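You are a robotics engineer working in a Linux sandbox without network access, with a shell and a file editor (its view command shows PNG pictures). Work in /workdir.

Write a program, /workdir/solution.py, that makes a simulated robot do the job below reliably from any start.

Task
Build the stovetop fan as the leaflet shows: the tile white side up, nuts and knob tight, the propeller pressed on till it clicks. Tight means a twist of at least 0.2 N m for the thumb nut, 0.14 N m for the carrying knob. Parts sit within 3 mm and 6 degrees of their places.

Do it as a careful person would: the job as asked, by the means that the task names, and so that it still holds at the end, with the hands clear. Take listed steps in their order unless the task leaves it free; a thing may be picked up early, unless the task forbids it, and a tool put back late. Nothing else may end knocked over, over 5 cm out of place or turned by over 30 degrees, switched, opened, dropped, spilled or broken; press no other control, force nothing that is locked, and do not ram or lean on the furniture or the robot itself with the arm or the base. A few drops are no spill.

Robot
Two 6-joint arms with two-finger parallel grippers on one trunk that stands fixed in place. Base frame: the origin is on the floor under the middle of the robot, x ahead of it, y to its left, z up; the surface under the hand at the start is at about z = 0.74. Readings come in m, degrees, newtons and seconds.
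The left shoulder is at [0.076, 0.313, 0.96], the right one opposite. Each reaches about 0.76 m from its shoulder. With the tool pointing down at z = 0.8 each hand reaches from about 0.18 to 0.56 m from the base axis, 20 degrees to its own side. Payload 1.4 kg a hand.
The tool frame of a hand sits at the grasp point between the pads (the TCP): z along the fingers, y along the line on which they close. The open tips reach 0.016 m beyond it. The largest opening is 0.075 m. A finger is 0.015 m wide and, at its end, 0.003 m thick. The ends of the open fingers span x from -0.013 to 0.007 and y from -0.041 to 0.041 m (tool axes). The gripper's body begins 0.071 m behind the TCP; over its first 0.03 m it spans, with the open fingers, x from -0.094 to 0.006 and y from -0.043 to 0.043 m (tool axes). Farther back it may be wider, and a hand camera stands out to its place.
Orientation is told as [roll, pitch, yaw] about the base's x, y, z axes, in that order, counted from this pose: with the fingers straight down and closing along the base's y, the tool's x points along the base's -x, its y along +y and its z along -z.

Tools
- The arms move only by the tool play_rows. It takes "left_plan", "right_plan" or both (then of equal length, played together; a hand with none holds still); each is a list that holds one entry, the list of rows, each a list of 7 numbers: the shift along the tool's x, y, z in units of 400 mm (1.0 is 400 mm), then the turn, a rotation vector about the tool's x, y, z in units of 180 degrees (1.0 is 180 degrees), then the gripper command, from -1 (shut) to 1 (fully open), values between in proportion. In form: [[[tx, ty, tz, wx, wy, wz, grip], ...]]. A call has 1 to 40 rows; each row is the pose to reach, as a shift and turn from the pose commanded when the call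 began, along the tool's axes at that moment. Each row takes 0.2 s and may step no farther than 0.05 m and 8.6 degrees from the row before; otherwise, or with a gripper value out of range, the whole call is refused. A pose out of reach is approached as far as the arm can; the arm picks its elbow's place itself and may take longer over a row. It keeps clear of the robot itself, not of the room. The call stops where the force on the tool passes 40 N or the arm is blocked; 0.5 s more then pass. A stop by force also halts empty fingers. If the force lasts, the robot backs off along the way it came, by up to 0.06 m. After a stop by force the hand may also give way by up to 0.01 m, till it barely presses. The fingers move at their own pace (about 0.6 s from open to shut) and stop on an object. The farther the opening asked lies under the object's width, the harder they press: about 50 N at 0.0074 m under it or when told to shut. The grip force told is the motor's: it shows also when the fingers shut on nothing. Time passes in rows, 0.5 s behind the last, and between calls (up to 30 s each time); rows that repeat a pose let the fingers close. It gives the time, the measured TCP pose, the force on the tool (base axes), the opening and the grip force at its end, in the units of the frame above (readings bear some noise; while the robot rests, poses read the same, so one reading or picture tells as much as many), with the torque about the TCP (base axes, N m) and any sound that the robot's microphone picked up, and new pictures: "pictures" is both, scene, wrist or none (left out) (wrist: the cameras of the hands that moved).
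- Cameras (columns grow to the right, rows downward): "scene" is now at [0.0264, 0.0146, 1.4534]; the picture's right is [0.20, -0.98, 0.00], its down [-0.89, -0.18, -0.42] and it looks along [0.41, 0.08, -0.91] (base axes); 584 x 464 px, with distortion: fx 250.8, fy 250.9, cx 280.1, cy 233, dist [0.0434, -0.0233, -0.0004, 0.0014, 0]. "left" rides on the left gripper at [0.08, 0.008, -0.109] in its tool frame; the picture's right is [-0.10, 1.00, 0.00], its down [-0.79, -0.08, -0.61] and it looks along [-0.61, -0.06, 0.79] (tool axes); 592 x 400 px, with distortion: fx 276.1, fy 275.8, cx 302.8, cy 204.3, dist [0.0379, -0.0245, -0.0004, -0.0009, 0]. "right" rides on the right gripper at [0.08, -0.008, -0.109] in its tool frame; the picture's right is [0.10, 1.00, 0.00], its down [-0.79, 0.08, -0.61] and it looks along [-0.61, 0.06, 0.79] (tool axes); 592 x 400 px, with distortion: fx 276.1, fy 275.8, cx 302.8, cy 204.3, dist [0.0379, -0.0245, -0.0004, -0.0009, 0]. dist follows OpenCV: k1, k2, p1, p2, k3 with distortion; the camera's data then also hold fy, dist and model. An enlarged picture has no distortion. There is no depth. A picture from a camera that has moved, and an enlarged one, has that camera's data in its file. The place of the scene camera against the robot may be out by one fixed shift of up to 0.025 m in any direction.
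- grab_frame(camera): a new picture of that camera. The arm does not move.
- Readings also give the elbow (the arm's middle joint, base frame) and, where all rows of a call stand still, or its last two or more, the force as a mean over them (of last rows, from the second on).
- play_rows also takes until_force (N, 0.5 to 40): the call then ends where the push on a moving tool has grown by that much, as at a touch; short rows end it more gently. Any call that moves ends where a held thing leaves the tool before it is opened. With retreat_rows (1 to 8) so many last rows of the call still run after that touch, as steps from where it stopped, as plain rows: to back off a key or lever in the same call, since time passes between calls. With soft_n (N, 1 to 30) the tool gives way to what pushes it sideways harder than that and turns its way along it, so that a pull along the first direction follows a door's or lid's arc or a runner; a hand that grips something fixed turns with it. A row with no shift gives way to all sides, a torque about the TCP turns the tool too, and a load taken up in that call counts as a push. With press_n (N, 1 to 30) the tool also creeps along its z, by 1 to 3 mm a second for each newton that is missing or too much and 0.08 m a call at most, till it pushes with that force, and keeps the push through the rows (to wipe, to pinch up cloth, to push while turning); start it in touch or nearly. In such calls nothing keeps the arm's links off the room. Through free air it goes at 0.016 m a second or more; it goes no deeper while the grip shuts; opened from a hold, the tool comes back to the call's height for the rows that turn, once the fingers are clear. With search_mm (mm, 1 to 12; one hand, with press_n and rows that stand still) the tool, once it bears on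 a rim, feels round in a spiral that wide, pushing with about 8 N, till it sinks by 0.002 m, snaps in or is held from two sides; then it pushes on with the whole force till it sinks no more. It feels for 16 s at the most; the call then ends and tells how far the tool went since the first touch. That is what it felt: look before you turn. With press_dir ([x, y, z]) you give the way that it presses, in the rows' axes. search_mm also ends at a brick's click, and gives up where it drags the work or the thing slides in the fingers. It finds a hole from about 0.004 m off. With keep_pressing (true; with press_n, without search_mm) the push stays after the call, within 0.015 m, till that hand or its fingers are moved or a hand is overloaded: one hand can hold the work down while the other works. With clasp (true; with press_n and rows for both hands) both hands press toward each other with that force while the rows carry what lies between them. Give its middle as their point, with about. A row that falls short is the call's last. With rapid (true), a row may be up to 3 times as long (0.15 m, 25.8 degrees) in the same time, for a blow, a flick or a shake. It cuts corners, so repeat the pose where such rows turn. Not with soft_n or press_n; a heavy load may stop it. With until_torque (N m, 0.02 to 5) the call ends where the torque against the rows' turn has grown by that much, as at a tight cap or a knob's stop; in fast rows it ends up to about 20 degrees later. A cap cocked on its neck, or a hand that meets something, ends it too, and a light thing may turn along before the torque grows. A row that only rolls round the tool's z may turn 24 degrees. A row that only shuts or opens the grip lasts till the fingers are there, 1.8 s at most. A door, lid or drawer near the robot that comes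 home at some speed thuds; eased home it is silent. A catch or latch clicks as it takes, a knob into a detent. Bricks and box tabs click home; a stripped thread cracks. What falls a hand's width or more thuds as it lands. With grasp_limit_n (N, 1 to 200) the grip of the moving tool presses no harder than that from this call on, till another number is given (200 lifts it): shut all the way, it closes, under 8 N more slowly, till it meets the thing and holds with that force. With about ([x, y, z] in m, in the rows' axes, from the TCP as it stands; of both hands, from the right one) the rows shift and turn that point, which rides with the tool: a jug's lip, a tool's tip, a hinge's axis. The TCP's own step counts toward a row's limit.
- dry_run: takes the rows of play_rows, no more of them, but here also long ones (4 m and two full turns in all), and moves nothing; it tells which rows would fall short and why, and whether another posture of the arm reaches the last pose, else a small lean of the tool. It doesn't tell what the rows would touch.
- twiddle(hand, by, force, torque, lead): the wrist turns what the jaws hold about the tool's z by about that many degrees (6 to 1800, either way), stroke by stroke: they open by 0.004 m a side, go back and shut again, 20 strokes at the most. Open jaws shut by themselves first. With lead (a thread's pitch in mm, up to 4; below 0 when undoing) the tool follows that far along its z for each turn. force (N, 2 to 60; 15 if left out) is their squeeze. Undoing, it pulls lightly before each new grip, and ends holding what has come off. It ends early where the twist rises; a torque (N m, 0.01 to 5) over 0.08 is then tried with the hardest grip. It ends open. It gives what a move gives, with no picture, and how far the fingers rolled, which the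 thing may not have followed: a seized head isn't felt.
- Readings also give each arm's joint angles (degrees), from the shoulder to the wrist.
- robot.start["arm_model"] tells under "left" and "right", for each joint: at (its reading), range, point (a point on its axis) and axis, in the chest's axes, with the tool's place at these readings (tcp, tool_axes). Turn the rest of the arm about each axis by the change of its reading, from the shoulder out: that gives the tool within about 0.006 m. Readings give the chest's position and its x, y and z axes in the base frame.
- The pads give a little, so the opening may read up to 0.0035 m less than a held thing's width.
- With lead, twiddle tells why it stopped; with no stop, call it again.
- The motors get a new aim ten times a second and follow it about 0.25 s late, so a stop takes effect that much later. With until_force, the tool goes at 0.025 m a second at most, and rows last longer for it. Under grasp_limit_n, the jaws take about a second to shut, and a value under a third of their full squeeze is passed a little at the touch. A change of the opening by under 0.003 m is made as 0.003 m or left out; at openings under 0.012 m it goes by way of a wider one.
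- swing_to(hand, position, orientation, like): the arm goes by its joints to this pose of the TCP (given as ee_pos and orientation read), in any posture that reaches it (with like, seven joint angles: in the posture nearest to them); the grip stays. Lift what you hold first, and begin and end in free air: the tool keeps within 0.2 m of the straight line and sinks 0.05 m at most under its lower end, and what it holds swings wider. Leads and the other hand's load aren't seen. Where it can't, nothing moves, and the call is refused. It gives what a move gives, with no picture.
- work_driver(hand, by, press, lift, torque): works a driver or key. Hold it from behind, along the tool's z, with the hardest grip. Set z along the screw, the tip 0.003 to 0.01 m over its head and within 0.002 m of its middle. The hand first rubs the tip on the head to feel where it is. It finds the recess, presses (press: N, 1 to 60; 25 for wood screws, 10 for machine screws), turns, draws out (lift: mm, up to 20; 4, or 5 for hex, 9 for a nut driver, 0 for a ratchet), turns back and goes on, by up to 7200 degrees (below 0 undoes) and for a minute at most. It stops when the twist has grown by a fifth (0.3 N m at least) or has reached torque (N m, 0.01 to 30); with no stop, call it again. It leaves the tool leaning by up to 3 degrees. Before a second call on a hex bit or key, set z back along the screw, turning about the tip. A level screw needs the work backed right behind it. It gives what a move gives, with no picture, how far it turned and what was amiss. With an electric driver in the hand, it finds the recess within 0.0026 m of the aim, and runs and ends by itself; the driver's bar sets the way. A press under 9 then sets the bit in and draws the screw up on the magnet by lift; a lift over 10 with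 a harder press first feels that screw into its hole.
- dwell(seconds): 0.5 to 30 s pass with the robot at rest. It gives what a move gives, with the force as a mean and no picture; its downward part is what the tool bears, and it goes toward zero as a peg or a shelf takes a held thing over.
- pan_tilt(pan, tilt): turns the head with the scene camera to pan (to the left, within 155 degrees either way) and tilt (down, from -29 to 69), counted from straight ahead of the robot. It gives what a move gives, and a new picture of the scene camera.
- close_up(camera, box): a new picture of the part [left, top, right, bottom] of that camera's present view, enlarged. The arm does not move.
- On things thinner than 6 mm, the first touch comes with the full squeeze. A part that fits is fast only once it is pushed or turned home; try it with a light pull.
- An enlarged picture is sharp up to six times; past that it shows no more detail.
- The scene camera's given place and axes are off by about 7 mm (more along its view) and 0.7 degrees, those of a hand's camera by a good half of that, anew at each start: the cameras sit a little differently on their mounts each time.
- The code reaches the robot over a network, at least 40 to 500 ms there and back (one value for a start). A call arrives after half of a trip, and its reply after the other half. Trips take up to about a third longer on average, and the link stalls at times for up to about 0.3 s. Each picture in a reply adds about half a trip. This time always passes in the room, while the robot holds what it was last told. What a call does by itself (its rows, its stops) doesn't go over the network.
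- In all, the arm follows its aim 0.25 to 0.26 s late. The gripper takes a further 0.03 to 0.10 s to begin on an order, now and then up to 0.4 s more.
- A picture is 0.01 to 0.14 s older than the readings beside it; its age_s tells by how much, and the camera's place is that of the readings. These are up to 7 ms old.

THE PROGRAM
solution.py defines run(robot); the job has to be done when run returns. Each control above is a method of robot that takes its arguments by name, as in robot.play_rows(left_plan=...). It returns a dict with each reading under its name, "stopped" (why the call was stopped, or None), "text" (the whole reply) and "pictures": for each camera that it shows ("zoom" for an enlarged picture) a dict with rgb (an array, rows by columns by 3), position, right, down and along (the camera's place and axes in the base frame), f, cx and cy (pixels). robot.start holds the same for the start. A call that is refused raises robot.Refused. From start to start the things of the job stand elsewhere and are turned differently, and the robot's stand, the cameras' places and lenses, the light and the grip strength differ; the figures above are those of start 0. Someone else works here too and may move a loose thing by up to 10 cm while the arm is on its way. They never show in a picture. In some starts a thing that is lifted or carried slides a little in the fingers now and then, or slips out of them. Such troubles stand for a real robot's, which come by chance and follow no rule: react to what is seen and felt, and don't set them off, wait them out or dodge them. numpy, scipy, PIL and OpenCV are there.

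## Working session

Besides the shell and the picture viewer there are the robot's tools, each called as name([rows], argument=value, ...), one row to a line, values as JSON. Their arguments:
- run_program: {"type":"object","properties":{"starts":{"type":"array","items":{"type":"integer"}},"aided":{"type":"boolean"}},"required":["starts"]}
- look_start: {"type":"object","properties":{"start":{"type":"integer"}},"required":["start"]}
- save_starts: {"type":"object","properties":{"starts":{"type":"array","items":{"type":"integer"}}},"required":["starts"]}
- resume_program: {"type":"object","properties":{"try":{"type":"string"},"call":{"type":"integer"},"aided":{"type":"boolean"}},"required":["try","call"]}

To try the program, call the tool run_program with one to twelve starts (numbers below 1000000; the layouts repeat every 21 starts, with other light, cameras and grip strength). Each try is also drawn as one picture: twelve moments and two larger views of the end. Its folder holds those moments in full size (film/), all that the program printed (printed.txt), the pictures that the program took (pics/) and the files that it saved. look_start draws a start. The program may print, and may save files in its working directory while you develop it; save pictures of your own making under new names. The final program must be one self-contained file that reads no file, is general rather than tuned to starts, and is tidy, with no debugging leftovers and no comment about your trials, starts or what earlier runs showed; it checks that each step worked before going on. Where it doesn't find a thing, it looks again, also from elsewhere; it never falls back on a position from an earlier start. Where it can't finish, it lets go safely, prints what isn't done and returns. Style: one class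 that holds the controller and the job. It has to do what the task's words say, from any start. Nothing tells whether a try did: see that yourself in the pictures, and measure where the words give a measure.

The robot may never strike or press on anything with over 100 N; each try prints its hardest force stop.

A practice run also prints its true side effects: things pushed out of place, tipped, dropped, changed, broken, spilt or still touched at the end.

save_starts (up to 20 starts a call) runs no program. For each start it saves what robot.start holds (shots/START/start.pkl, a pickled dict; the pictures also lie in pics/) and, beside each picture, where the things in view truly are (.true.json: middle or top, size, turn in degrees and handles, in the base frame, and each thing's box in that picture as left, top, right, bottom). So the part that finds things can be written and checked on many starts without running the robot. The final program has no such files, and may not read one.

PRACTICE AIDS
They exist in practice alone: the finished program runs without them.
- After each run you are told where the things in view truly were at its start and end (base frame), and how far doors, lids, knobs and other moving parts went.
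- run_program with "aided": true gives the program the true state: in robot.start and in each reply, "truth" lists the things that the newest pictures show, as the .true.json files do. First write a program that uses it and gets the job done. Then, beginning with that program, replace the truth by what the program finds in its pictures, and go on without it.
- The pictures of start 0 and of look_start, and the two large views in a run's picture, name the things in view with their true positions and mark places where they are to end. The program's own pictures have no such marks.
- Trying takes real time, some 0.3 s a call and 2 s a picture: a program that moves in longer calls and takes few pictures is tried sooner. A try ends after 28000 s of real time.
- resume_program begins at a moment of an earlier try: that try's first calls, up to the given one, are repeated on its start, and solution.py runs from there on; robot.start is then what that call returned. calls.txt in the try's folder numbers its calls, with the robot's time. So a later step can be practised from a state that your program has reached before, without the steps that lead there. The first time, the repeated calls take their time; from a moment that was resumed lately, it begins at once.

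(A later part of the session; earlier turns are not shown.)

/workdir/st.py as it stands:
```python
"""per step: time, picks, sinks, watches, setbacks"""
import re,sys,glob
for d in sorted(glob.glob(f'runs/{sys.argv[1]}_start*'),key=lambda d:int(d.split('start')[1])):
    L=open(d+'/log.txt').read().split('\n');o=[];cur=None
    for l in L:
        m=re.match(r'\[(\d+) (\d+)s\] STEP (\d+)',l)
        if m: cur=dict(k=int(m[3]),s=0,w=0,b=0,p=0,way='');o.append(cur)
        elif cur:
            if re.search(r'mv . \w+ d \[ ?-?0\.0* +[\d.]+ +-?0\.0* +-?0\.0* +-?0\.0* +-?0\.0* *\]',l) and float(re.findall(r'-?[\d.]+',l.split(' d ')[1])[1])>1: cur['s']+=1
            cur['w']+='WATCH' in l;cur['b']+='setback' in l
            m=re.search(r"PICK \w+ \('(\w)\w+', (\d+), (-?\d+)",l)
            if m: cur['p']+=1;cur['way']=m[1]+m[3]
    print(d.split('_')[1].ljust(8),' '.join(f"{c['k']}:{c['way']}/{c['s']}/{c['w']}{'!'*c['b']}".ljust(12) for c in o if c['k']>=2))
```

run_program(starts=[43,47,29,30,52,32,35,37,40,41,46,42], aided=true)

```text
start 43: the program ran to its end; ended at 2533 s after 1466 calls; force stops 0; side effects: none; picture: runs/074_start43/film.png
truly, at the start (base frame, m): fan foot middle [0.314, -0.025, 0.791], turned -60.0 degrees; round thermometer middle [0.57, -0.135, 0.747], turned -151.0 degrees; thermo tile middle [0.479, 0.093, 0.745], turned -38.0 degrees; finned block middle [0.587, 0.217, 0.79], turned -105.0 degrees; fan motor middle [0.453, -0.207, 0.755], turned -101.0 degrees; insulating spacer middle [0.545, 0.029, 0.745], turned 3.0 degrees; insulating spacer middle [0.477, 0.157, 0.745], turned 69.0 degrees; thumb nut middle [0.508, -0.279, 0.747], turned -176.0 degrees; thumb nut middle [0.381, -0.318, 0.747],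 turned 40.0 degrees; carrying knob middle [0.672, -0.027, 0.754], turned -23.0 degrees; propeller middle [0.539, -0.455, 0.755], turned 47.0 degrees
truly, at the end (base frame, m): fan foot middle [0.348, 0.0, 0.791], turned -45.0 degrees; round thermometer middle [0.32, -0.027, 0.755], turned -107.0 degrees; thermo tile middle [0.361, 0.013, 0.819], turned -135.0 degrees; finned block middle [0.359, 0.01, 0.874], turned -46.0 degrees; fan motor middle [0.327, -0.021, 0.878], turned -46.0 degrees; insulating spacer middle [0.319, 0.056, 0.819], turned -9.0 degrees; insulating spacer middle [0.403, -0.029, 0.819], turned 136.0 degrees; thumb nut middle [0.319, 0.056, 0.838], turned 150.0 degrees; thumb nut middle [0.404, -0.029, 0.838], turned 131.0 degrees; carrying knob middle [0.361, 0.012, 0.93], turned -127.0 degrees; propeller middle [0.31, -0.038, 0.877], turned 140.0 degrees
DONE

start 47: the program ran to its end; ended at 1847 s after 744 calls; force stops 0; side effects: none; picture: runs/074_start47/film.png
truly, at the start (base frame, m): fan foot middle [0.544, -0.114, 0.791], turned -98.0 degrees; round thermometer middle [0.675, -0.061, 0.747], turned -18.0 degrees; thermo tile middle [0.55, 0.313, 0.745], turned 97.0 degrees; finned block middle [0.736, 0.172, 0.79], turned -101.0 degrees; fan motor middle [0.513, -0.245, 0.755], turned -71.0 degrees; insulating spacer middle [0.465, 0.054, 0.745], turned 142.0 degrees; insulating spacer middle [0.393, 0.096, 0.745], turned -37.0 degrees; thumb nut middle [0.394, -0.095, 0.747], turned -74.0 degrees; thumb nut middle [0.696, -0.179, 0.747], turned -12.0 degrees; carrying knob middle [0.482, 0.348, 0.754], turned 44.0 degrees; propeller middle [0.536, -0.502, 0.755], turned 27.0 degrees
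truly, at the end (base frame, m): fan foot middle [0.335, 0.006, 0.791], turned -46.0 degrees; round thermometer middle [0.307, -0.021, 0.755], turned 27.0 degrees; thermo tile middle [0.348, 0.019, 0.819], turned 44.0 degrees; finned block middle [0.414, 0.12, 0.772], turned -75.0 degrees; fan motor middle [0.513, -0.245, 0.755], turned -71.0 degrees; insulating spacer middle [0.39, -0.024, 0.819], turned 6.0 degrees; insulating spacer middle [0.307, 0.062, 0.819], turned -51.0 degrees; thumb nut middle [0.422, -0.115, 0.747], turned -75.0 degrees; thumb nut middle [0.696, -0.179, 0.747], turned -12.0 degrees; carrying knob middle [0.482, 0.348, 0.754], turned 44.0 degrees; propeller middle [0.536, -0.502, 0.755], turned 27.0 degrees
FAILED the finned block

start 29: the program ran to its end; ended at 2565 s after 1457 calls; force stops 0; side effects: none; picture: runs/074_start29/film.png
truly, at the start (base frame, m): fan foot middle [0.461, 0.035, 0.791], turned -168.0 degrees; round thermometer middle [0.45, 0.301, 0.747], turned 53.0 degrees; thermo tile middle [0.619, -0.054, 0.745], turned -114.0 degrees; finned block middle [0.741, 0.372, 0.79], turned -10.0 degrees; fan motor middle [0.458, -0.14, 0.755], turned -108.0 degrees; insulating spacer middle [0.474, 0.208, 0.745], turned -70.0 degrees; insulating spacer middle [0.596, 0.293, 0.745], turned 28.0 degrees; thumb nut middle [0.548, -0.119, 0.747], turned 11.0 degrees; thumb nut middle [0.323, -0.047, 0.747], turned -25.0 degrees; carrying knob middle [0.545, 0.391, 0.754], turned 33.0 degrees; propeller middle [0.578, -0.266, 0.755], turned 1.0 degrees
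truly, at the end (base frame, m): fan foot middle [0.326, -0.001, 0.791], turned -45.0 degrees; round thermometer middle [0.298, -0.029, 0.755], turned 53.0 degrees; thermo tile middle [0.338, 0.012, 0.819], turned -135.0 degrees; finned block middle [0.337, 0.01, 0.874], turned -45.0 degrees; fan motor middle [0.305, -0.021, 0.878], turned -45.0 degrees; insulating spacer middle [0.381, -0.03, 0.819], turned 163.0 degrees; insulating spacer middle [0.297, 0.054, 0.819], turned -20.0 degrees; thumb nut middle [0.381, -0.03, 0.838], turned 80.0 degrees; thumb nut middle [0.297, 0.055, 0.838], turned -159.0 degrees; carrying knob middle [0.339, 0.012, 0.93], turned -25.0 degrees; propeller middle [0.288, -0.039, 0.877], turned -45.0 degrees
DONE

start 30: the program ran to its end; ended at 3119 s after 1549 calls; force stops 0; side effects: none; picture: runs/074_start30/film.png
truly, at the start (base frame, m): fan foot middle [0.523, -0.111, 0.791], turned 174.0 degrees; round thermometer middle [0.268, 0.156, 0.747], turned 48.0 degrees; thermo tile middle [0.448, 0.078, 0.745], turned 49.0 degrees; finned block middle [0.499, 0.371, 0.79], turned -144.0 degrees; fan motor middle [0.411, -0.233, 0.755], turned -77.0 degrees; insulating spacer middle [0.409, -0.013, 0.745], turned 26.0 degrees; insulating spacer middle [0.445, 0.162, 0.745], turned -119.0 degrees; thumb nut middle [0.604, -0.276, 0.747], turned 68.0 degrees; thumb nut middle [0.454, -0.399, 0.747], turned 133.0 degrees; carrying knob middle [0.607, 0.121, 0.754], turned 156.0 degrees; propeller middle [0.571, -0.429, 0.755], turned -89.0 degrees
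truly, at the end (base frame, m): fan foot middle [0.332, -0.002, 0.791], turned -46.0 degrees; round thermometer middle [0.303, -0.03, 0.755], turned 33.0 degrees; thermo tile middle [0.344, 0.01, 0.819], turned 44.0 degrees; finned block middle [0.342, 0.009, 0.874], turned -45.0 degrees; fan motor middle [0.311, -0.023, 0.878], turned -45.0 degrees; insulating spacer middle [0.387, -0.032, 0.819], turned 48.0 degrees; insulating spacer middle [0.302, 0.054, 0.819], turned -138.0 degrees; thumb nut middle [0.303, 0.054, 0.838], turned 32.0 degrees; thumb nut middle [0.387, -0.032, 0.838], turned -120.0 degrees; carrying knob middle [0.344, 0.011, 0.93], turned 28.0 degrees; propeller middle [0.293, -0.039, 0.877], turned 161.0 degrees
DONE

start 52: the program ran to its end; ended at 2712 s after 1693 calls; force stops 0; side effects: none; picture: runs/074_start52/film.png
truly, at the start (base frame, m): fan foot middle [0.446, 0.04, 0.791], turned 3.0 degrees; round thermometer middle [0.492, 0.177, 0.747], turned -120.0 degrees; thermo tile middle [0.3, 0.21, 0.745], turned -31.0 degrees; finned block middle [0.719, 0.175, 0.79], turned -95.0 degrees; fan motor middle [0.498, -0.084, 0.755], turned -78.0 degrees; insulating spacer middle [0.676, 0.303, 0.745], turned 16.0 degrees; insulating spacer middle [0.664, 0.041, 0.745], turned -154.0 degrees; thumb nut middle [0.493, -0.147, 0.747], turned -80.0 degrees; thumb nut middle [0.401, -0.192, 0.747], turned -157.0 degrees; carrying knob middle [0.6, 0.312, 0.754], turned -113.0 degrees; propeller middle [0.648, -0.099, 0.755], turned -10.0 degrees
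truly, at the end (base frame, m): fan foot middle [0.331, -0.01, 0.791], turned -44.0 degrees; round thermometer middle [0.304, -0.038, 0.755], turned -118.0 degrees; thermo tile middle [0.344, 0.003, 0.819], turned -44.0 degrees; finned block middle [0.343, 0.001, 0.874], turned -44.0 degrees; fan motor middle [0.311, -0.031, 0.878], turned -44.0 degrees; insulating spacer middle [0.301, 0.046, 0.819], turned -44.0 degrees; insulating spacer middle [0.388, -0.039, 0.819], turned 176.0 degrees; thumb nut middle [0.387, -0.039, 0.838], turned -7.0 degrees; thumb nut middle [0.302, 0.045, 0.838], turned 158.0 degrees; carrying knob middle [0.345, 0.003, 0.93], turned -137.0 degrees; propeller middle [0.295, -0.048, 0.877], turned 135.0 degrees
DONE

start 32: the program ran to its end; ended at 2349 s after 1512 calls; force stops 0; side effects: none; picture: runs/074_start32/film.png
truly, at the start (base frame, m): fan foot middle [0.507, 0.012, 0.791], turned -89.0 degrees; round thermometer middle [0.493, 0.429, 0.747], turned -147.0 degrees; thermo tile middle [0.548, 0.325, 0.745], turned -48.0 degrees; finned block middle [0.72, 0.335, 0.79], turned -17.0 degrees; fan motor middle [0.503, -0.143, 0.755], turned -55.0 degrees; insulating spacer middle [0.335, 0.093, 0.745], turned 11.0 degrees; insulating spacer middle [0.632, 0.154, 0.745], turned -109.0 degrees; thumb nut middle [0.366, -0.041, 0.747], turned -107.0 degrees; thumb nut middle [0.581, -0.125, 0.747], turned 22.0 degrees; carrying knob middle [0.437, 0.32, 0.754], turned -21.0 degrees; propeller middle [0.548, -0.376, 0.755], turned -149.0 degrees
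truly, at the end (base frame, m): fan foot middle [0.335, 0.002, 0.791], turned -43.0 degrees; round thermometer middle [0.308, -0.028, 0.755], turned 167.0 degrees; thermo tile middle [0.347, 0.015, 0.819], turned -134.0 degrees; finned block middle [0.345, 0.013, 0.874], turned -43.0 degrees; fan motor middle [0.315, -0.02, 0.878], turned -43.0 degrees; insulating spacer middle [0.39, -0.026, 0.819], turned 85.0 degrees; thumb nut middle [0.304, 0.056, 0.838], turned 144.0 degrees; thumb nut middle [0.391, -0.026, 0.838], turned 97.0 degrees; carrying knob middle [0.347, 0.015, 0.93], turned -67.0 degrees; propeller middle [0.299, -0.038, 0.877], turned 136.0 degrees
DONE

start 35: the program ran to its end; ended at 2524 s after 1472 calls; force stops 0; side effects: none; picture: runs/074_start35/film.png
truly, at the start (base frame, m): fan foot middle [0.503, 0.031, 0.791], turned 105.0 degrees; round thermometer middle [0.485, -0.194, 0.747], turned 134.0 degrees; thermo tile middle [0.472, 0.169, 0.745], turned 41.0 degrees; finned block middle [0.652, 0.336, 0.79], turned 82.0 degrees; fan motor middle [0.491, -0.117, 0.755], turned -108.0 degrees; insulating spacer middle [0.285, 0.17, 0.745], turned 112.0 degrees; insulating spacer middle [0.397, 0.21, 0.745], turned -105.0 degrees; thumb nut middle [0.372, -0.277, 0.747], turned -66.0 degrees; thumb nut middle [0.388, -0.094, 0.747], turned 128.0 degrees; carrying knob middle [0.38, 0.287, 0.754], turned -158.0 degrees; propeller middle [0.631, -0.239, 0.755], turned -78.0 degrees
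truly, at the end (base frame, m): fan foot middle [0.33, 0.015, 0.791], turned -41.0 degrees; round thermometer middle [0.304, -0.014, 0.755], turned 172.0 degrees; thermo tile middle [0.342, 0.029, 0.819], turned 49.0 degrees; finned block middle [0.339, 0.027, 0.874], turned -41.0 degrees; fan motor middle [0.311, -0.007, 0.878], turned -41.0 degrees; insulating spacer middle [0.387, -0.009, 0.819], turned -5.0 degrees; insulating spacer middle [0.297, 0.069, 0.819], turned -125.0 degrees; thumb nut middle [0.387, -0.01, 0.838], turned 26.0 degrees; thumb nut middle [0.297, 0.069, 0.838], turned 72.0 degrees; carrying knob middle [0.342, 0.03, 0.93], turned 159.0 degrees; propeller middle [0.295, -0.025, 0.877], turned 143.0 degrees
DONE

start 37: the program ran to its end; ended at 2595 s after 1569 calls; force stops 0; side effects: none; picture: runs/074_start37/film.png
truly, at the start (base frame, m): fan foot middle [0.412, 0.128, 0.791], turned -35.0 degrees; round thermometer middle [0.457, 0.362, 0.747], turned 119.0 degrees; thermo tile middle [0.762, 0.379, 0.745], turned -59.0 degrees; finned block middle [0.62, 0.158, 0.79], turned 179.0 degrees; fan motor middle [0.401, -0.014, 0.755], turned -62.0 degrees; insulating spacer middle [0.664, 0.273, 0.745], turned -164.0 degrees; insulating spacer middle [0.533, 0.353, 0.745], turned -90.0 degrees; thumb nut middle [0.458, -0.09, 0.747], turned 153.0 degrees; thumb nut middle [0.531, -0.249, 0.747], turned 81.0 degrees; carrying knob middle [0.5, 0.5, 0.754], turned -60.0 degrees; propeller middle [0.728, -0.3, 0.755], turned -96.0 degrees
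truly, at the end (base frame, m): fan foot middle [0.331, -0.003, 0.791], turned -45.0 degrees; round thermometer middle [0.304, -0.031, 0.755], turned 106.0 degrees; thermo tile middle [0.344, 0.01, 0.819], turned -135.0 degrees; finned block middle [0.342, 0.007, 0.874], turned -45.0 degrees; fan motor middle [0.311, -0.025, 0.878], turned -45.0 degrees; insulating spacer middle [0.386, -0.033, 0.819], turned 54.0 degrees; thumb nut middle [0.302, 0.052, 0.838], turned 102.0 degrees; thumb nut middle [0.387, -0.032, 0.838], turned 175.0 degrees; carrying knob middle [0.345, 0.009, 0.93], turned -135.0 degrees; propeller middle [0.294, -0.042, 0.877], turned -33.0 degrees
DONE

start 40: the program ran to its end; ended at 2357 s after 1492 calls; force stops 0; side effects: none; picture: runs/074_start40/film.png
truly, at the start (base frame, m): fan foot middle [0.58, 0.016, 0.791], turned 8.0 degrees; round thermometer middle [0.372, 0.14, 0.747], turned -157.0 degrees; thermo tile middle [0.396, -0.072, 0.745], turned -126.0 degrees; finned block middle [0.588, 0.357, 0.79], turned -58.0 degrees; fan motor middle [0.523, -0.184, 0.755], turned -105.0 degrees; insulating spacer middle [0.396, 0.308, 0.745], turned -179.0 degrees; insulating spacer middle [0.546, 0.229, 0.745], turned -171.0 degrees; thumb nut middle [0.43, 0.045, 0.747], turned -178.0 degrees; thumb nut middle [0.418, -0.165, 0.747], turned 159.0 degrees; carrying knob middle [0.515, 0.145, 0.754], turned -3.0 degrees; propeller middle [0.484, -0.338, 0.755], turned -99.0 degrees
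truly, at the end (base frame, m): fan foot middle [0.341, -0.006, 0.791], turned -47.0 degrees; round thermometer middle [0.312, -0.033, 0.755], turned -145.0 degrees; thermo tile middle [0.354, 0.006, 0.819], turned -137.0 degrees; finned block middle [0.353, 0.004, 0.874], turned -47.0 degrees; fan motor middle [0.32, -0.026, 0.878], turned -47.0 degrees; insulating spacer middle [0.312, 0.051, 0.819], turned 139.0 degrees; thumb nut middle [0.396, -0.037, 0.838], turned -78.0 degrees; thumb nut middle [0.313, 0.051, 0.838], turned 107.0 degrees; carrying knob middle [0.355, 0.007, 0.93], turned -116.0 degrees; propeller middle [0.303, -0.043, 0.877], turned -41.0 degrees
DONE

start 41: the program ran to its end; ended at 2628 s after 1616 calls; force stops 0; side effects: none; picture: runs/074_start41/film.png
truly, at the start (base frame, m): fan foot middle [0.566, 0.007, 0.791], turned -158.0 degrees; round thermometer middle [0.385, -0.064, 0.747], turned 10.0 degrees; thermo tile middle [0.329, 0.027, 0.745], turned 147.0 degrees; finned block middle [0.64, 0.249, 0.79], turned 134.0 degrees; fan motor middle [0.475, -0.16, 0.755], turned -65.0 degrees; insulating spacer middle [0.375, 0.193, 0.745], turned -164.0 degrees; insulating spacer middle [0.524, 0.341, 0.745], turned -89.0 degrees; thumb nut middle [0.693, -0.06, 0.747], turned 108.0 degrees; thumb nut middle [0.46, -0.264, 0.747], turned 73.0 degrees; carrying knob middle [0.39, 0.131, 0.754], turned -87.0 degrees; propeller middle [0.658, -0.275, 0.755], turned -113.0 degrees
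truly, at the end (base frame, m): fan foot middle [0.357, 0.007, 0.791], turned -40.0 degrees; round thermometer middle [0.332, -0.024, 0.755], turned -45.0 degrees; thermo tile middle [0.368, 0.021, 0.819], turned 50.0 degrees; finned block middle [0.367, 0.017, 0.874], turned -40.0 degrees; fan motor middle [0.338, -0.017, 0.878], turned -40.0 degrees; insulating spacer middle [0.414, -0.017, 0.819], turned 77.0 degrees; insulating spacer middle [0.321, 0.059, 0.819], turned -171.0 degrees; thumb nut middle [0.415, -0.017, 0.838], turned 177.0 degrees; thumb nut middle [0.322, 0.059, 0.838], turned 38.0 degrees; carrying knob middle [0.369, 0.02, 0.93], turned 119.0 degrees; propeller middle [0.322, -0.035, 0.877], turned 140.0 degrees
DONE

start 46: the program ran to its end; ended at 2736 s after 1384 calls; force stops 0; side effects: none; picture: runs/074_start46/film.png
truly, at the start (base frame, m): fan foot middle [0.456, 0.001, 0.791], turned -179.0 degrees; round thermometer middle [0.489, 0.153, 0.747], turned 2.0 degrees; thermo tile middle [0.633, 0.342, 0.745], turned 94.0 degrees; finned block middle [0.636, 0.094, 0.79], turned 56.0 degrees; fan motor middle [0.601, -0.06, 0.755], turned -95.0 degrees; insulating spacer middle [0.514, 0.382, 0.745], turned -63.0 degrees; insulating spacer middle [0.435, 0.259, 0.745], turned -33.0 degrees; thumb nut middle [0.283, -0.239, 0.747], turned 164.0 degrees; thumb nut middle [0.376, -0.226, 0.747], turned -164.0 degrees; carrying knob middle [0.54, 0.217, 0.754], turned -149.0 degrees; propeller middle [0.547, -0.236, 0.755], turned -109.0 degrees
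truly, at the end (base frame, m): fan foot middle [0.336, 0.007, 0.791], turned -44.0 degrees; round thermometer middle [0.308, -0.022, 0.755], turned 46.0 degrees; thermo tile middle [0.349, 0.02, 0.819], turned 46.0 degrees; finned block middle [0.347, 0.018, 0.874], turned -44.0 degrees; fan motor middle [0.316, -0.014, 0.878], turned -44.0 degrees; insulating spacer middle [0.306, 0.062, 0.819], turned -54.0 degrees; insulating spacer middle [0.392, -0.021, 0.819], turned -160.0 degrees; thumb nut middle [0.392, -0.022, 0.838], turned 173.0 degrees; thumb nut middle [0.306, 0.062, 0.838], turned 148.0 degrees; carrying knob middle [0.349, 0.02, 0.93], turned 174.0 degrees; propeller middle [0.299, -0.031, 0.877], turned 141.0 degrees
DONE

start 42: the program ran to its end; ended at 2537 s after 1456 calls; force stops 0; side effects: none; picture: runs/074_start42/film.png
truly, at the start (base frame, m): fan foot middle [0.605, 0.02, 0.791], turned -178.0 degrees; round thermometer middle [0.696, 0.173, 0.747], turned -50.0 degrees; thermo tile middle [0.322, 0.418, 0.745], turned -35.0 degrees; finned block middle [0.577, 0.395, 0.79], turned 45.0 degrees; fan motor middle [0.361, 0.083, 0.755], turned -63.0 degrees; insulating spacer middle [0.545, 0.228, 0.745], turned -2.0 degrees; insulating spacer middle [0.414, 0.299, 0.745], turned -24.0 degrees; thumb nut middle [0.404, -0.087, 0.747], turned 116.0 degrees; thumb nut middle [0.371, -0.225, 0.747], turned -102.0 degrees; carrying knob middle [0.753, 0.48, 0.754], turned -85.0 degrees; propeller middle [0.512, -0.232, 0.755], turned -3.0 degrees
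truly, at the end (base frame, m): fan foot middle [0.342, -0.01, 0.791], turned -46.0 degrees; round thermometer middle [0.314, -0.038, 0.755], turned -106.0 degrees; thermo tile middle [0.354, 0.003, 0.819], turned -136.0 degrees; finned block middle [0.353, 0.0, 0.874], turned -46.0 degrees; fan motor middle [0.321, -0.031, 0.878], turned -46.0 degrees; thumb nut middle [0.313, 0.046, 0.838], turned 54.0 degrees; thumb nut middle [0.397, -0.04, 0.838], turned -28.0 degrees; carrying knob middle [0.355, 0.002, 0.93], turned 155.0 degrees; propeller middle [0.304, -0.047, 0.877], turned -47.0 degrees
DONE
```

```bash
cd /workdir; python3 st.py 074 | cut -c1-400; grep -nE "STEP|setback|PICK|FAILED|TRUE|REVIEW|SEARCH|EXAMINE|TIP_OVER|MAKE_|MEASURE" runs/074_start47/log.txt | sed -n '/STEP 6/,$p' | cut -c1-260
```

```text
start29  2:r40/1/8    3:l20/1/10   4:l0/1/8     5:l20/1/9    6:l10/1/17   7:r30/1/5    8:r30/1/7    9:/0/0       10:l10/1/7   11:r40/1/12  12:r-10/0/7  13:/0/0     
start30  2:r35/1/10   3:l0/1/8     4:r0/1/9     5:l0/1/9     6:l0/1/18    7:r30/1/7    8:r30/1/6    9:/0/0       10:l10/1/7   11:r40/2/17  12:r-10/0/24 13:/0/0     
start32  2:r40/1/10   3:l10/1/15   4:l0/1/7     5:l10/1/7    6:l10/1/13   7:r30/1/8    8:r30/1/7    9:/0/0       10:l10/1/5   11:r40/1/17  12:r-10/0/11 13:/0/0     
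start35  2:r35/1/10   3:l0/2/30!   4:l0/1/7     5:l0/1/7     6:l20/2/10   7:r30/1/6    8:r30/1/8    9:/0/0       10:l10/1/5   11:r40/1/8   12:r-10/0/14 13:/0/0     
start37  2:r40/1/14   3:l20/1/9    4:l0/1/10    5:l10/1/8    6:l0/2/21    7:r30/1/8    8:r30/1/8    9:/0/0       10:l10/1/7   11:r40/1/13  12:r-10/0/13 13:/0/0     
start40  2:r35/1/9    3:r0/1/8     4:l0/1/7     5:l0/1/10    6:l20/1/19   7:r30/1/8    8:r40/1/7    9:/0/0       10:l10/1/4   11:r40/2/18  12:r-10/0/10 13:/0/0     
start41  2:r35/1/8    3:l0/1/8     4:l0/1/7     5:l0/1/7     6:l20/1/17   7:r30/1/5    8:r30/1/7    9:/0/0       10:l10/1/10  11:r40/2/19! 12:r-10/0/21 13:/0/0     
start42  2:r40/1/11   3:l0/1/11    4:l10/1/7    5:l0/1/8     6:l20/1/20   7:r30/1/11   8:r30/1/7    9:/0/0       10:l10/1/5   11:r45/1/7   12:r-10/0/11 13:/0/0     
start43  2:r35/1/9    3:l0/1/10    4:l0/1/6     5:l20/1/12   6:l10/1/8!!  7:r30/1/9    8:r30/1/5    9:/0/0       10:r10/1/6   11:r40/1/12  12:r-20/0/8  13:/0/0     
start46  2:r40/1/8    3:l20/1/12!  4:l0/1/7     5:l0/1/10    6:l20/1/10   7:r30/1/7    8:r30/1/5    9:/0/0       10:l10/1/6   11:r40/1/13  12:r-10/0/8  13:/0/0     
start47  2:r35/1/8    3:l10/1/9    4:l0/1/7     5:l0/1/7     6:r55/0/0!!!!!!!!
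start52  2:r40/1/9    3:l0/1/13    4:l20/1/12   5:l10/1/8    6:l20/1/11   7:r30/1/7    8:r30/1/5    9:/0/0       10:l10/1/5!  11:r40/2/17  12:r-10/0/8  13:/0/0     
390:[376 638s] STEP 6 the finned block cpu 110
395:[378 646s] PICK block ('left', 90, 60) [738.24 167.8 ]
411:[397 679s] PICK block ('left', 0, 20) [538.89 158.91]
424:[411 707s] setback: the left arm was stopped: stopped in row 13 (left hand): the held thing left the tool; the commanded pose is now the measured one @ insert/bring/travel/follow/follow/insist
443:[433 718s] EXAMINE block
461:[443 801s] TIP_OVER block
462:[443 801s] PICK block ('left', np.int64(0), np.float64(50.0)) [410.43  99.09]
466:[447 823s] setback: the block is not where it was @ tip_over/fetch/pick/pick/approach
484:[469 837s] EXAMINE block
502:[478 915s] TIP_OVER block
503:[478 915s] PICK block ('left', np.int64(0), np.float64(50.0)) [411.66  95.82]
507:[482 936s] setback: the block is not where it was @ tip_over/fetch/pick/pick/approach
525:[504 950s] REVIEW block
534:[510 992s] MEASURE block None
535:[510 992s] SEARCH block
587:[531 1045s] EXAMINE block
597:[536 1118s] TIP_OVER block
598:[536 1118s] PICK block ('right', 180, 55) [684.66 -79.65]
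603:[541 1134s] setback: the block is not where it was @ tip_over/fetch/hop/pick/pick/approach
621:[563 1147s] EXAMINE block
639:[572 1228s] TIP_OVER block
640:[572 1228s] PICK block ('left', np.int64(0), np.float64(50.0)) [411.59  96.26]
644:[576 1251s] setback: the block is not where it was @ tip_over/fetch/pick/pick/approach
662:[598 1264s] EXAMINE block
680:[607 1349s] TIP_OVER block
681:[607 1349s] PICK block ('left', np.int64(180), np.float64(-42.0)) [375.07 147.55]
685:[611 1370s] setback: the block is not where it was @ tip_over/fetch/pick/pick/approach
703:[633 1382s] EXAMINE block
721:[642 1462s] TIP_OVER block
722:[642 1462s] PICK block ('left', np.int64(180), np.float64(-42.0)) [411.62  95.6 ]
726:[646 1483s] setback: the block is not where it was @ tip_over/fetch/pick/pick/approach
744:[668 1495s] REVIEW block
753:[674 1539s] MEASURE block None
754:[674 1539s] SEARCH block
898:[733 1772s] EXAMINE block
907:[737 1834s] MAKE_REACHABLE block
908:[737 1834s] setback: no hand can reach the block @ insert/bring/fetch/hop/make_reachable
909:[738 1834s] TRUE the finned block [0.335, 0.006, 0.791] -46.0 therm -0,-57,15 y73 t0 | tile -0,-0,79 y90 t0 | space 60,0,79 y52 t0 | space -60,0,79 y-5 t0
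910:[738 1834s] FAILED the finned block
913:[744 1847s] TRUE end [0.335, 0.006, 0.791] -46.0 therm -0,-57,15 y73 t0 | tile -0,-0,79 y90 t0 | space 60,0,79 y52 t0 | space -60,0,79 y-5 t0
```

View /workdir/runs/074_start47/film.png

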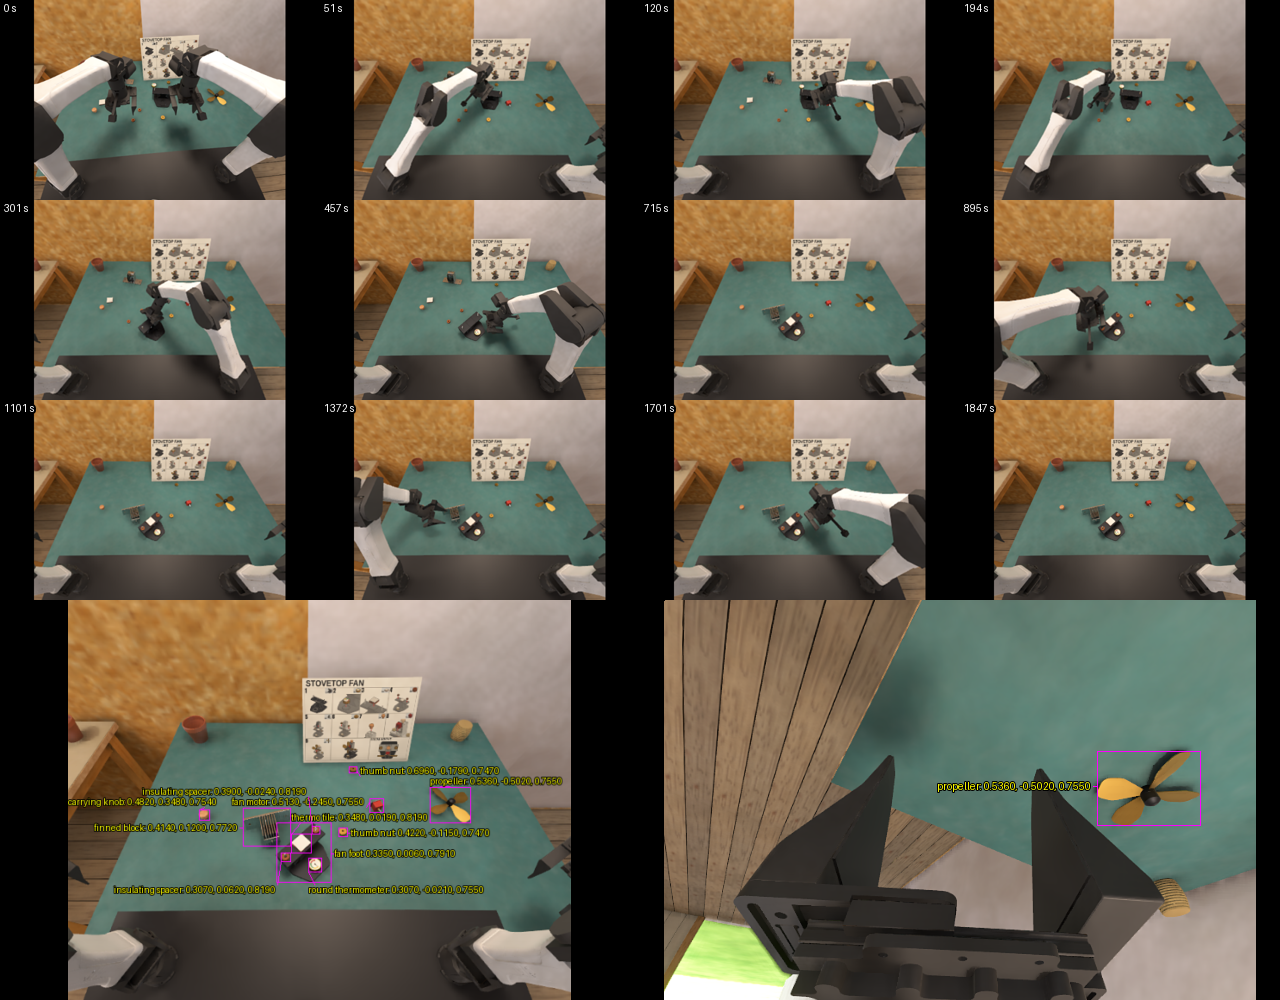

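```bash
cd /workdir; sed -n 411,467p runs/074_start47/log.txt | cut -c1-200; ls runs/074_start47/fits | awk -F_ '$1>=433 && $1<=448' | tr '\n' ' '; cat mont.py
```

```text
[397 679s] PICK block ('left', 0, 20) [538.89 158.91]
[399 688s]     mv l  d [-10.4  28.5 -77.2  99.  -42.3 -87.2] err [0.28 0.45 0.16 0.03 0.7  1.31] mm [-2.5 -0.  -4.6] F [-4.   0.5 -1.5] sag [-0.  -0.1  0.3 -0.1 -0.1 -0.2]
[400 688s]   fit block q=0.85 at [537.55 159.97 737.82] yaw -87.3 tilt 0.2 d [-1.14 -1.27 -0.86  0.05 -0.56 -0.71]
[401 691s]     mv l  d [-0.5 -1.1  4.8 -4.1 -1.1 -2.1] err [0.13 0.58 0.16 0.03 0.09 0.5 ] mm [-2.4 -0.4 -5.5] F [-1.3  0.2 -0.4] sag [-0.  -0.1  0.3 -0.1 -0.1 -0.2]
[402 691s]   fit block q=0.84 at [537.42 160.   737.94] yaw -87.2 tilt 0.2 d [-0.03 -0.13  0.12  0.02 -0.03  0.06]
[403 694s]     mv l  d [ 0.6  1.3  5.3 -7.6 -0.1  0.4] err [ 0.14 -0.03 -0.29  0.28  0.04  0.51] mm [-0.4 -1.2  1.5] F [-3.   0.1 -0.1] sag [-0.  -0.1  0.3 -0.1 -0.1 -0.2]
[404 694s]   fit block q=0.85 at [537.21 159.35 737.68] yaw -87.3 tilt 0.5 d [ 0.64 -0.23 -0.27 -0.1  -0.22 -0.06]
[405 696s]     mv l  d [ 0.   0.   0.5 -0.5  0.  -0.4] err [ 0.11  0.08 -0.23  0.16  0.04  0.45] mm [-0.3 -0.9  0.3] F [-5.4  1.4 -0.5] sag [-0.  -0.1  0.3 -0.1 -0.1 -0.2]
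[406 696s]   fit block q=0.85 at [537.14 158.87 737.44] yaw -87.3 tilt 0.4 d [ 0.47 -0.09 -0.24 -0.02  0.04 -0.04]
[408 699s]   fit block q=0.84 at [536.67 158.77 737.39] yaw -87.2 tilt 0.5 d [ 0.27  0.01 -0.29  0.07 -0.49 -0.31]
[409 702s]     mv l block d [-0.4 -1.6 -8.3 10.  -0.  -0.4] err [ 0.24  0.67  0.   -0.11  0.02  0.29] mm [-1.3 -1.8 -5.6] F [ 2.   0.1 -1.8] sag [-0.  -0.1  0.3 -0.1 -0.1 -0.2]
[410 702s]   fit block q=0.83 at [533.94 160.87 781.2 ] yaw -87.3 tilt 0.8 d [ 0.07 -0.04  0.   -0.05 -0.02 -0.06]
[411 707s] play_rows {} -> stopped in row 13 (left hand): the held thing left the tool; the commanded pose is now the measured one
[411 707s] setback: the left arm was stopped: stopped in row 13 (left hand): the held thing left the tool; the commanded pose is now the measured one @ insert/bring/travel/follow/follow/insist
[414 715s]     mv l  d [-87.8 -48.6  58.6  -6.4  10.9  40.8] err [ 0.02 -0.01 -0.65  0.11  0.26 -0.45] mm [0.4 2.7 2.9] F [-0.6 -0.3  0.2] sag [-0.  -0.1  0.3 -0.1 -0.1 -0.2]
[414 715s] ANCHOR
[416 718s]     mv l  d [ 0.  -0.   0.6 -0.1 -0.3  0.5] err [-0.19 -0.01 -0.18 -0.06 -0.09 -0.16] mm [0.  1.2 0.8] F [ 0.6  0.8 -0.1] sag [-0.2 -0.1  0.2 -0.1 -0.2 -0.3]
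[425 718s]   fit fan q=0.67 at [346.19  14.51 739.87] yaw -46.3 tilt 0.4 d [-0.42 -0.09 -0.37  0.31  0.36  0.39]
[426 718s]   fit propeller q=0.87 at [ 524.37 -502.45  746.07] yaw 26.9 tilt 0.3 d [  0.85   3.43   6.07   0.28   0.04 -21.07]
[427 718s]   fit motor q=0.75 at [ 531.64 -245.11  735.38] yaw -71.8 tilt 0.3 d [-14.37 -18.45  -4.62   0.11   0.29 108.22]
[428 718s]   fit knob q=0.78 at [484.91 345.18 737.95] yaw 3.8 tilt 0.4 d [ 0.81 -0.45 -2.05  0.31 -0.18  3.82]
[429 718s]   fit nut q=0.81 at [ 692.17 -185.49  739.85] yaw -7.7 tilt 0.1 d [ 0.08  0.26 -0.15  0.06  0.11 -7.72]
[430 718s]   fit nut q=0.77 at [ 418.24 -119.96  739.89] yaw -9.9 tilt 0.3 d [-0.23 -0.12 -0.11  0.29  0.01 -9.94]
[431 718s]   fit block q=0.43 at [415.28 125.56 732.25] yaw 14.9 tilt 1.0 d [  33.06    0.23   -7.75    0.16    1.4  -161.11]
[431 718s]   fit block- q=0.40 at [415.98 115.37 750.18] yaw 14.8 tilt 0.7 d [  45.84    9.25   10.18    0.99    0.31 -161.16]
[431 718s]   fit block-- q=0.44 at [415.2  115.09 743.68] yaw 14.8 tilt 0.2 d [  48.66   10.37    3.68   -0.14    0.2  -161.22]
[432 718s]   fit block q=0.43 at [428.93 118.92 729.75] yaw 105.0 tilt 2.3 d [ 14.17   5.56 -10.25   1.93  -1.6  -71.03]
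[432 718s]   fit block- q=0.39 at [421.26 118.52 732.97] yaw -165.0 tilt 0.3 d [36.01  5.41 -7.03 -0.07  0.27 19.04]
[432 718s]   fit block-- q=0.48 at [384.71 107.33 740.03] yaw 14.9 tilt 0.5 d [  73.73   19.91    0.03    0.65   -0.14 -161.05]
[433 718s]   fit block q=0.34 at [383.31 104.22 736.29] yaw -153.9 tilt 0.1 d [-34.39  -2.45  -3.71   0.03   0.06  30.1 ]
[433 718s]   fit block- q=0.28 at [373.9  151.25 737.36] yaw -70.9 tilt 0.7 d [ -6.85 -49.63  -2.64  -0.83   0.12 113.13]
[433 718s]   fit block-- q=0.37 at [369.51 105.56 747.84] yaw 14.7 tilt 1.0 d [  -4.1    -3.08    7.84   -1.4    -0.01 -161.26]
[433 718s] EXAMINE block
[434 755s]     mv l  d [ 87.5  23.5  -2.3 -21.   -0.2  -1.3] err [ 0.63  1.17 -0.74  0.41 -0.38  0.52] mm [-1.5 -4.7 -2.9] F [ 2.2 -0.7 -1.1] sag [ 0.1  0.5 -0.2  0.3 -0.2 -0.1]
[436 756s]   fit block q=0.29 at [393.18 132.94 736.  ] yaw 120.4 tilt 0.2 d [ 10.95 -21.28  -4.     0.17  -0.   -55.61]
[436 756s]   fit block- q=0.36 at [385.48 108.19 740.6 ] yaw 15.8 tilt 0.5 d [  29.19    6.52    0.6     0.65    0.21 -160.18]
[436 756s]   fit block-- q=0.40 at [386.49 106.63 733.98] yaw 14.5 tilt 0.5 d [  31.51    6.14   -6.02    0.62    0.23 -161.49]
[437 767s]     mv l  d [ -8.1   5.1  -7.6   5.2  -6.8 -47.6] err [ 0.1  -0.17  0.44 -0.14  0.2   0.68] mm [-2.2  0.4 -0.8] F [ 0.  -0.5 -0.5] sag [ 0.2  0.4  0.   0.2 -0.1  0.3]
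[438 767s]   fit block q=0.28 at [401.05 138.46 733.64] yaw -68.7 tilt 0.4 d [  2.78 -27.98  -6.36   0.06  -0.49 115.3 ]
[438 767s]   fit block- q=0.39 at [388.37 100.12 735.13] yaw 25.3 tilt 1.2 d [  27.8    16.25   -4.87    1.07   -1.16 -150.73]
[438 767s]   fit block-- q=0.41 at [387.02 106.65 740.96] yaw 22.6 tilt 0.7 d [  31.04    6.13    0.96    0.79   -0.43 -153.37]
[439 780s]     mv l  d [ 21.9 -11.7   4.5   7.6  15.3 100.5] err [-0.19 -0.44 -0.11 -0.21  0.14 -0.65] mm [2.3 0.2 2.6] F [-0.6 -0.1 -0.4] sag [ 0.1  0.2 -0.   0.1  0.  -0. ]
[440 780s]   fit block q=0.34 at [395.23  78.71 742.96] yaw 105.3 tilt 0.4 d [  5.26  33.57   2.96  -0.45  -0.04 -70.66]
[440 780s]   fit block- q=0.46 at [379.37 103.36 743.64] yaw 15.6 tilt 0.8 d [  34.57    9.14    3.64    0.31   -1.15 -160.45]
[440 780s]   fit block-- q=0.50 at [379.27 104.97 736.56] yaw 14.4 tilt 0.1 d [  38.59    8.23   -3.44   -0.11   -0.04 -161.58]
[441 794s]     mv l  d [-101.6  -17.2    5.7    8.3   -8.1  -51.8] err [-0.12 -1.07  0.06  0.06 -0.04  0.  ] mm [-0.5 -0.2  3.4] F [-0.9 -0.4  0.1] sag [ 0.  -0.4 -0.   0.2 -0.  -0. ]
[442 801s]     mv r  d [ 87.9  38.5 -30.8  -6.1 -17.  -61.4] err [ 0.14 -0.38  0.57 -0.29  0.32 -0.14] mm [-1.1 -0.6 -0.1] F [ 0.6  0.2 -0.6] sag [-0.1 -0.3  0.5 -0.2  0.2 -0.2]
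[443 801s]   fit block q=0.38 at [414.81  80.23 734.43] yaw -103.5 tilt 0.2 d [-15.77  32.47  -5.57  -0.    -0.18  80.5 ]
[443 801s]   fit block- q=0.41 at [388.05 106.97 740.73] yaw 14.4 tilt 0.4 d [  30.82   -0.22    0.73    0.16    0.53 -161.61]
[443 801s]   fit block-- q=0.46 at [410.43  99.09 738.25] yaw -90.1 tilt 0.2 d [ 7.22 11.78 -1.75 -0.12 -0.21 93.86]
[443 801s] TIP_OVER block
[443 801s] PICK block ('left', np.int64(0), np.float64(50.0)) [410.43  99.09]
[444 815s]     mv r  d [-87.7 -37.6  31.2   5.9  17.4  61.7] err [-0.13 -0.66 -0.39  0.53 -0.41  0.01] mm [0.4 0.7 4.1] F [-0.4  0.8  0.1] sag [-0.1 -0.6  0.3  0.1 -0.  -0.2]
[446 823s]     mv l  d [ 72.5  40.1  -6.  -37.4 -48.5 -71.3] err [-0.4   0.5   0.21  0.6   0.21 -0.35] mm [-3.1  4.  -4.7] F [-0.4  0.1  0.5] sag [-0.2 -0.1  0.1  0.5  0.1 -0.2]
[447 823s]   fit block-- q=0.21 at [381.68  62.65 741.12] yaw -87.2 tilt 0.4 d [ 36.51 -28.67   2.74   0.54  -0.26   2.95]
[447 823s] setback: the block is not where it was @ tip_over/fetch/pick/pick/approach
[451 830s]     mv l  d [-2.4 -4.2 -2.8  9.7 -0.5 -3.6] err [ 0.01  0.65 -0.35  0.04  0.28  0.1 ] mm [ 0.8  0.5 -3. ] F [-0.5 -0.5 -0.7] sag [-0.2  0.1 -0.   0.5  0.1 -0.2]
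0433_block--0.jpg 0433_block-0.jpg 0433_block0.jpg 0436_block--0.jpg 0436_block-0.jpg 0436_block0.jpg 0438_block--0.jpg 0438_block-0.jpg 0438_block0.jpg 0440_block--0.jpg 0440_block-0.jpg 0440_block0.jpg 0443_block--0.jpg 0443_block-0.jpg 0443_block0.jpg 0447_block--0.jpg import sys, cv2, numpy as np
def montage(files, out, cols=2, scale=1.0, label=True):
    ims=[]
    for f in files:
        im=cv2.imread(f) if isinstance(f,str) else f
        if scale!=1: im=cv2.resize(im,None,fx=scale,fy=scale,interpolation=cv2.INTER_AREA if scale<1 else cv2.INTER_CUBIC)
        im=im.copy()
        if label and isinstance(f,str): cv2.putText(im,'/'.join(f.split('/')[-3:]).replace('pics/',''),(4,14),0,0.45,(0,255,255),1)
        ims.append(im)
    h=max(i.shape[0] for i in ims); w=max(i.shape[1] for i in ims)
    rows=(len(ims)+cols-1)//cols
    M=np.zeros((rows*h,cols*w,3),np.uint8)
    for k,im in enumerate(ims):
        r,c=divmod(k,cols); M[r*h:r*h+im.shape[0],c*w:c*w+im.shape[1]]=im
    cv2.imwrite(out,M)
if __name__=='__main__':
    montage(sys.argv[4:],sys.argv[1],int(sys.argv[2]),float(sys.argv[3]))
```

```bash
cd /workdir; d=runs/074_start47/fits; python3 mont.py tmp/m.png 3 .8 $d/0431_block--0.jpg $d/0436_block--0.jpg $d/0438_block--0.jpg $d/0440_block--0.jpg $d/0443_block--0.jpg $d/0447_block--0.jpg; python3 - <<'E'
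import pickle
E
grep -c . runs/074_start47/calls.txt; ls runs/074_start47/pics | tail -5; grep -l "finned" runs/074_start47/pics/* | tail -2; grep -hE "setback" runs/074_start*/log.txt | grep -v "block is not where" | cut -c1-220; echo; grep -hE "left the tool" runs/07[1-4]_start*/log.txt | grep setback | wc -l
```

```text
744
796_zoom.png
797_scene.json
797_scene.png
803_scene.json
803_scene.png
[284 450s] setback: the tile does not sit in its place @ attempt/<lambda>/fit/confirm
[76 133s] setback: the tile is not where it was @ attempt/set_up_foot/hop/pick/pick/approach
[1194 2123s] setback: the right arm was stopped: stopped in row 4 (right hand): the arm was blocked; the commanded pose is now the measured one @ fit/slot_in/nudge/follow/follow/insist
[332 494s] setback: the left arm was stopped: stopped in row 8 (left hand): the held thing left the tool; the commanded pose is now the measured one @ pick/pick/slide/follow/follow/insist
[372 559s] setback: the left arm was stopped: stopped in row 7 (left hand): the held thing left the tool; the commanded pose is now the measured one @ pick/pick/slide/follow/follow/insist
[195 395s] setback: the left arm was stopped: stopped in row 7 (left hand): the held thing left the tool; the commanded pose is now the measured one @ pick/pick/slide/follow/follow/insist
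[411 707s] setback: the left arm was stopped: stopped in row 13 (left hand): the held thing left the tool; the commanded pose is now the measured one @ insert/bring/travel/follow/follow/insist
[737 1834s] setback: no hand can reach the block @ insert/bring/fetch/hop/make_reachable
[1132 1865s] setback: the knob does not come to lie as needed @ attempt/knob/fit/insert/bring/fetch

21
```

View /workdir/tmp/m.png

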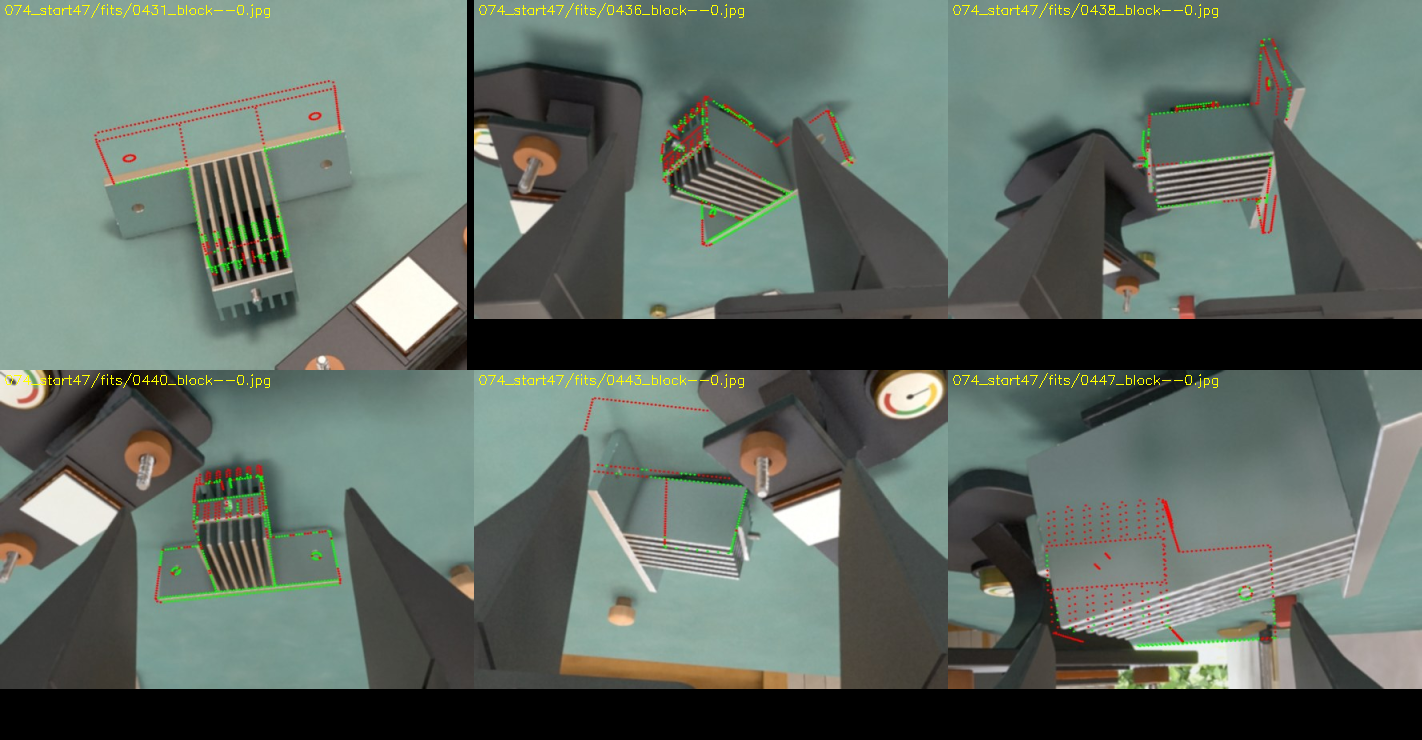

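```bash
cd /workdir; sed -n '/^def steepest/,$p' src/f_gripper.py; grep -nE "setback|PICK|EXAMINE|MAKE_" runs/074_start52/log.txt | awk -F'[][ ]' '$2>1000 && $2<1300' | cut -c1-200; grep -hE "left the tool" -B1 runs/07[0-4]_start*/log.txt | grep -c setback; for f in runs/07[0-4]_start*/log.txt; do awk -v f=$f '/PICK/{p=$4} /setback.*(left the tool|do not hold|not show between)/{n=split($NF,a,"/"); print f, p, a[1]"/"a[2]"/"a[3]} /TIP_OVER/{print f,"  TIP",$4}' $f; done | sed 's/runs.//;s/.log.txt//'
```

```text
def steepest(kind, most):
    """The tilt, up to the most, at which the gripper's camera or body is about to meet the table."""
    balls = gripper_balls(kind.opening)
    for tilt in np.linspace(most, most / 2, 16):
        if np.min(apply(grasp(kind, Way(None, 0, tilt)), balls[:, :3])[:, 2] - balls[:, 3]) > 1.9:
            break
    return tilt


def tipping_ways(kind):
    """The grips from which a fallen part can be tipped over toward where the tool points."""
    return [Way(side, toward + 180 * (tilt < 0), tilt) for tilt in (steepest(kind, 50), steepest(kind, -42))
            for side in SIDES for toward in (kind.azimuths if kind.period < 360 else [0])]
834:[1003 1650s] PICK knob ('left', 75, 20) [ 427.67 -118.09]
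853:[1027 1701s] PICK knob ('right', 285, 30) [462.03  80.58]
876:[1054 1748s] PICK knob ('left', 165, 20) [ 424.3  -120.64]
908:[1090 1809s] PICK knob ('left', 225, 20) [501.38  40.42]
926:[1111 1838s] PICK knob ('left', 270, 20) [502.13  37.45]
944:[1132 1865s] setback: the knob does not come to lie as needed @ attempt/knob/fit/insert/bring/fetch
953:[1149 1878s] EXAMINE knob
958:[1152 1892s] PICK knob ('left', 315, 10) [502.3  39.1]
23
070_start1   TIP nut
070_start1 nut one//
070_start1   TIP block
070_start1   TIP block
070_start3   TIP knob
070_start3   TIP knob
070_start3   TIP knob
070_start3   TIP knob
070_start3   TIP block
070_start3   TIP block
070_start5   TIP tile
070_start5   TIP tile
070_start5 tile one//
070_start5   TIP spacer
070_start5   TIP spacer
070_start8   TIP thermometer
070_start8   TIP thermometer
070_start8   TIP thermometer
070_start8   TIP thermometer
070_start8   TIP motor
070_start8   TIP motor
070_start8   TIP motor
070_start8   TIP motor
071_start0 spacer one//
071_start0 nut one//
071_start0 knob fingers//
071_start1 nut one//
071_start3 foot foot//
071_start5 thermometer one//
071_start5 nut one//
071_start9 nut one//
071_start9   TIP nut
071_start9   TIP nut
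071_start9 nut one//
071_start9   TIP nut
072_start12   TIP tile
072_start12   TIP tile
072_start13 foot one//
072_start13 foot one//
072_start13 foot one//
072_start13 nut nut//
072_start15 foot foot//
072_start18   TIP thermometer
072_start18 spacer spacer//
072_start18 spacer spacer//
072_start18 spacer spacer//
072_start22 block one//
072_start26   TIP knob
073_start20 tile hop/put/slide
073_start23 foot pick/pick/slide
073_start23 thermometer pick/pick/slide
073_start23   TIP knob
073_start23   TIP knob
073_start34   TIP thermometer
073_start36 foot pick/pick/slide
073_start36 motor pick/pick/slide
073_start38 block pick/pick/slide
074_start43 block pick/pick/slide
074_start43 block pick/pick/slide
074_start46 tile pick/pick/slide
074_start47 block insert/bring/travel
074_start47   TIP block
074_start47   TIP block
074_start47   TIP block
074_start47   TIP block
074_start47   TIP block
074_start47   TIP block
```

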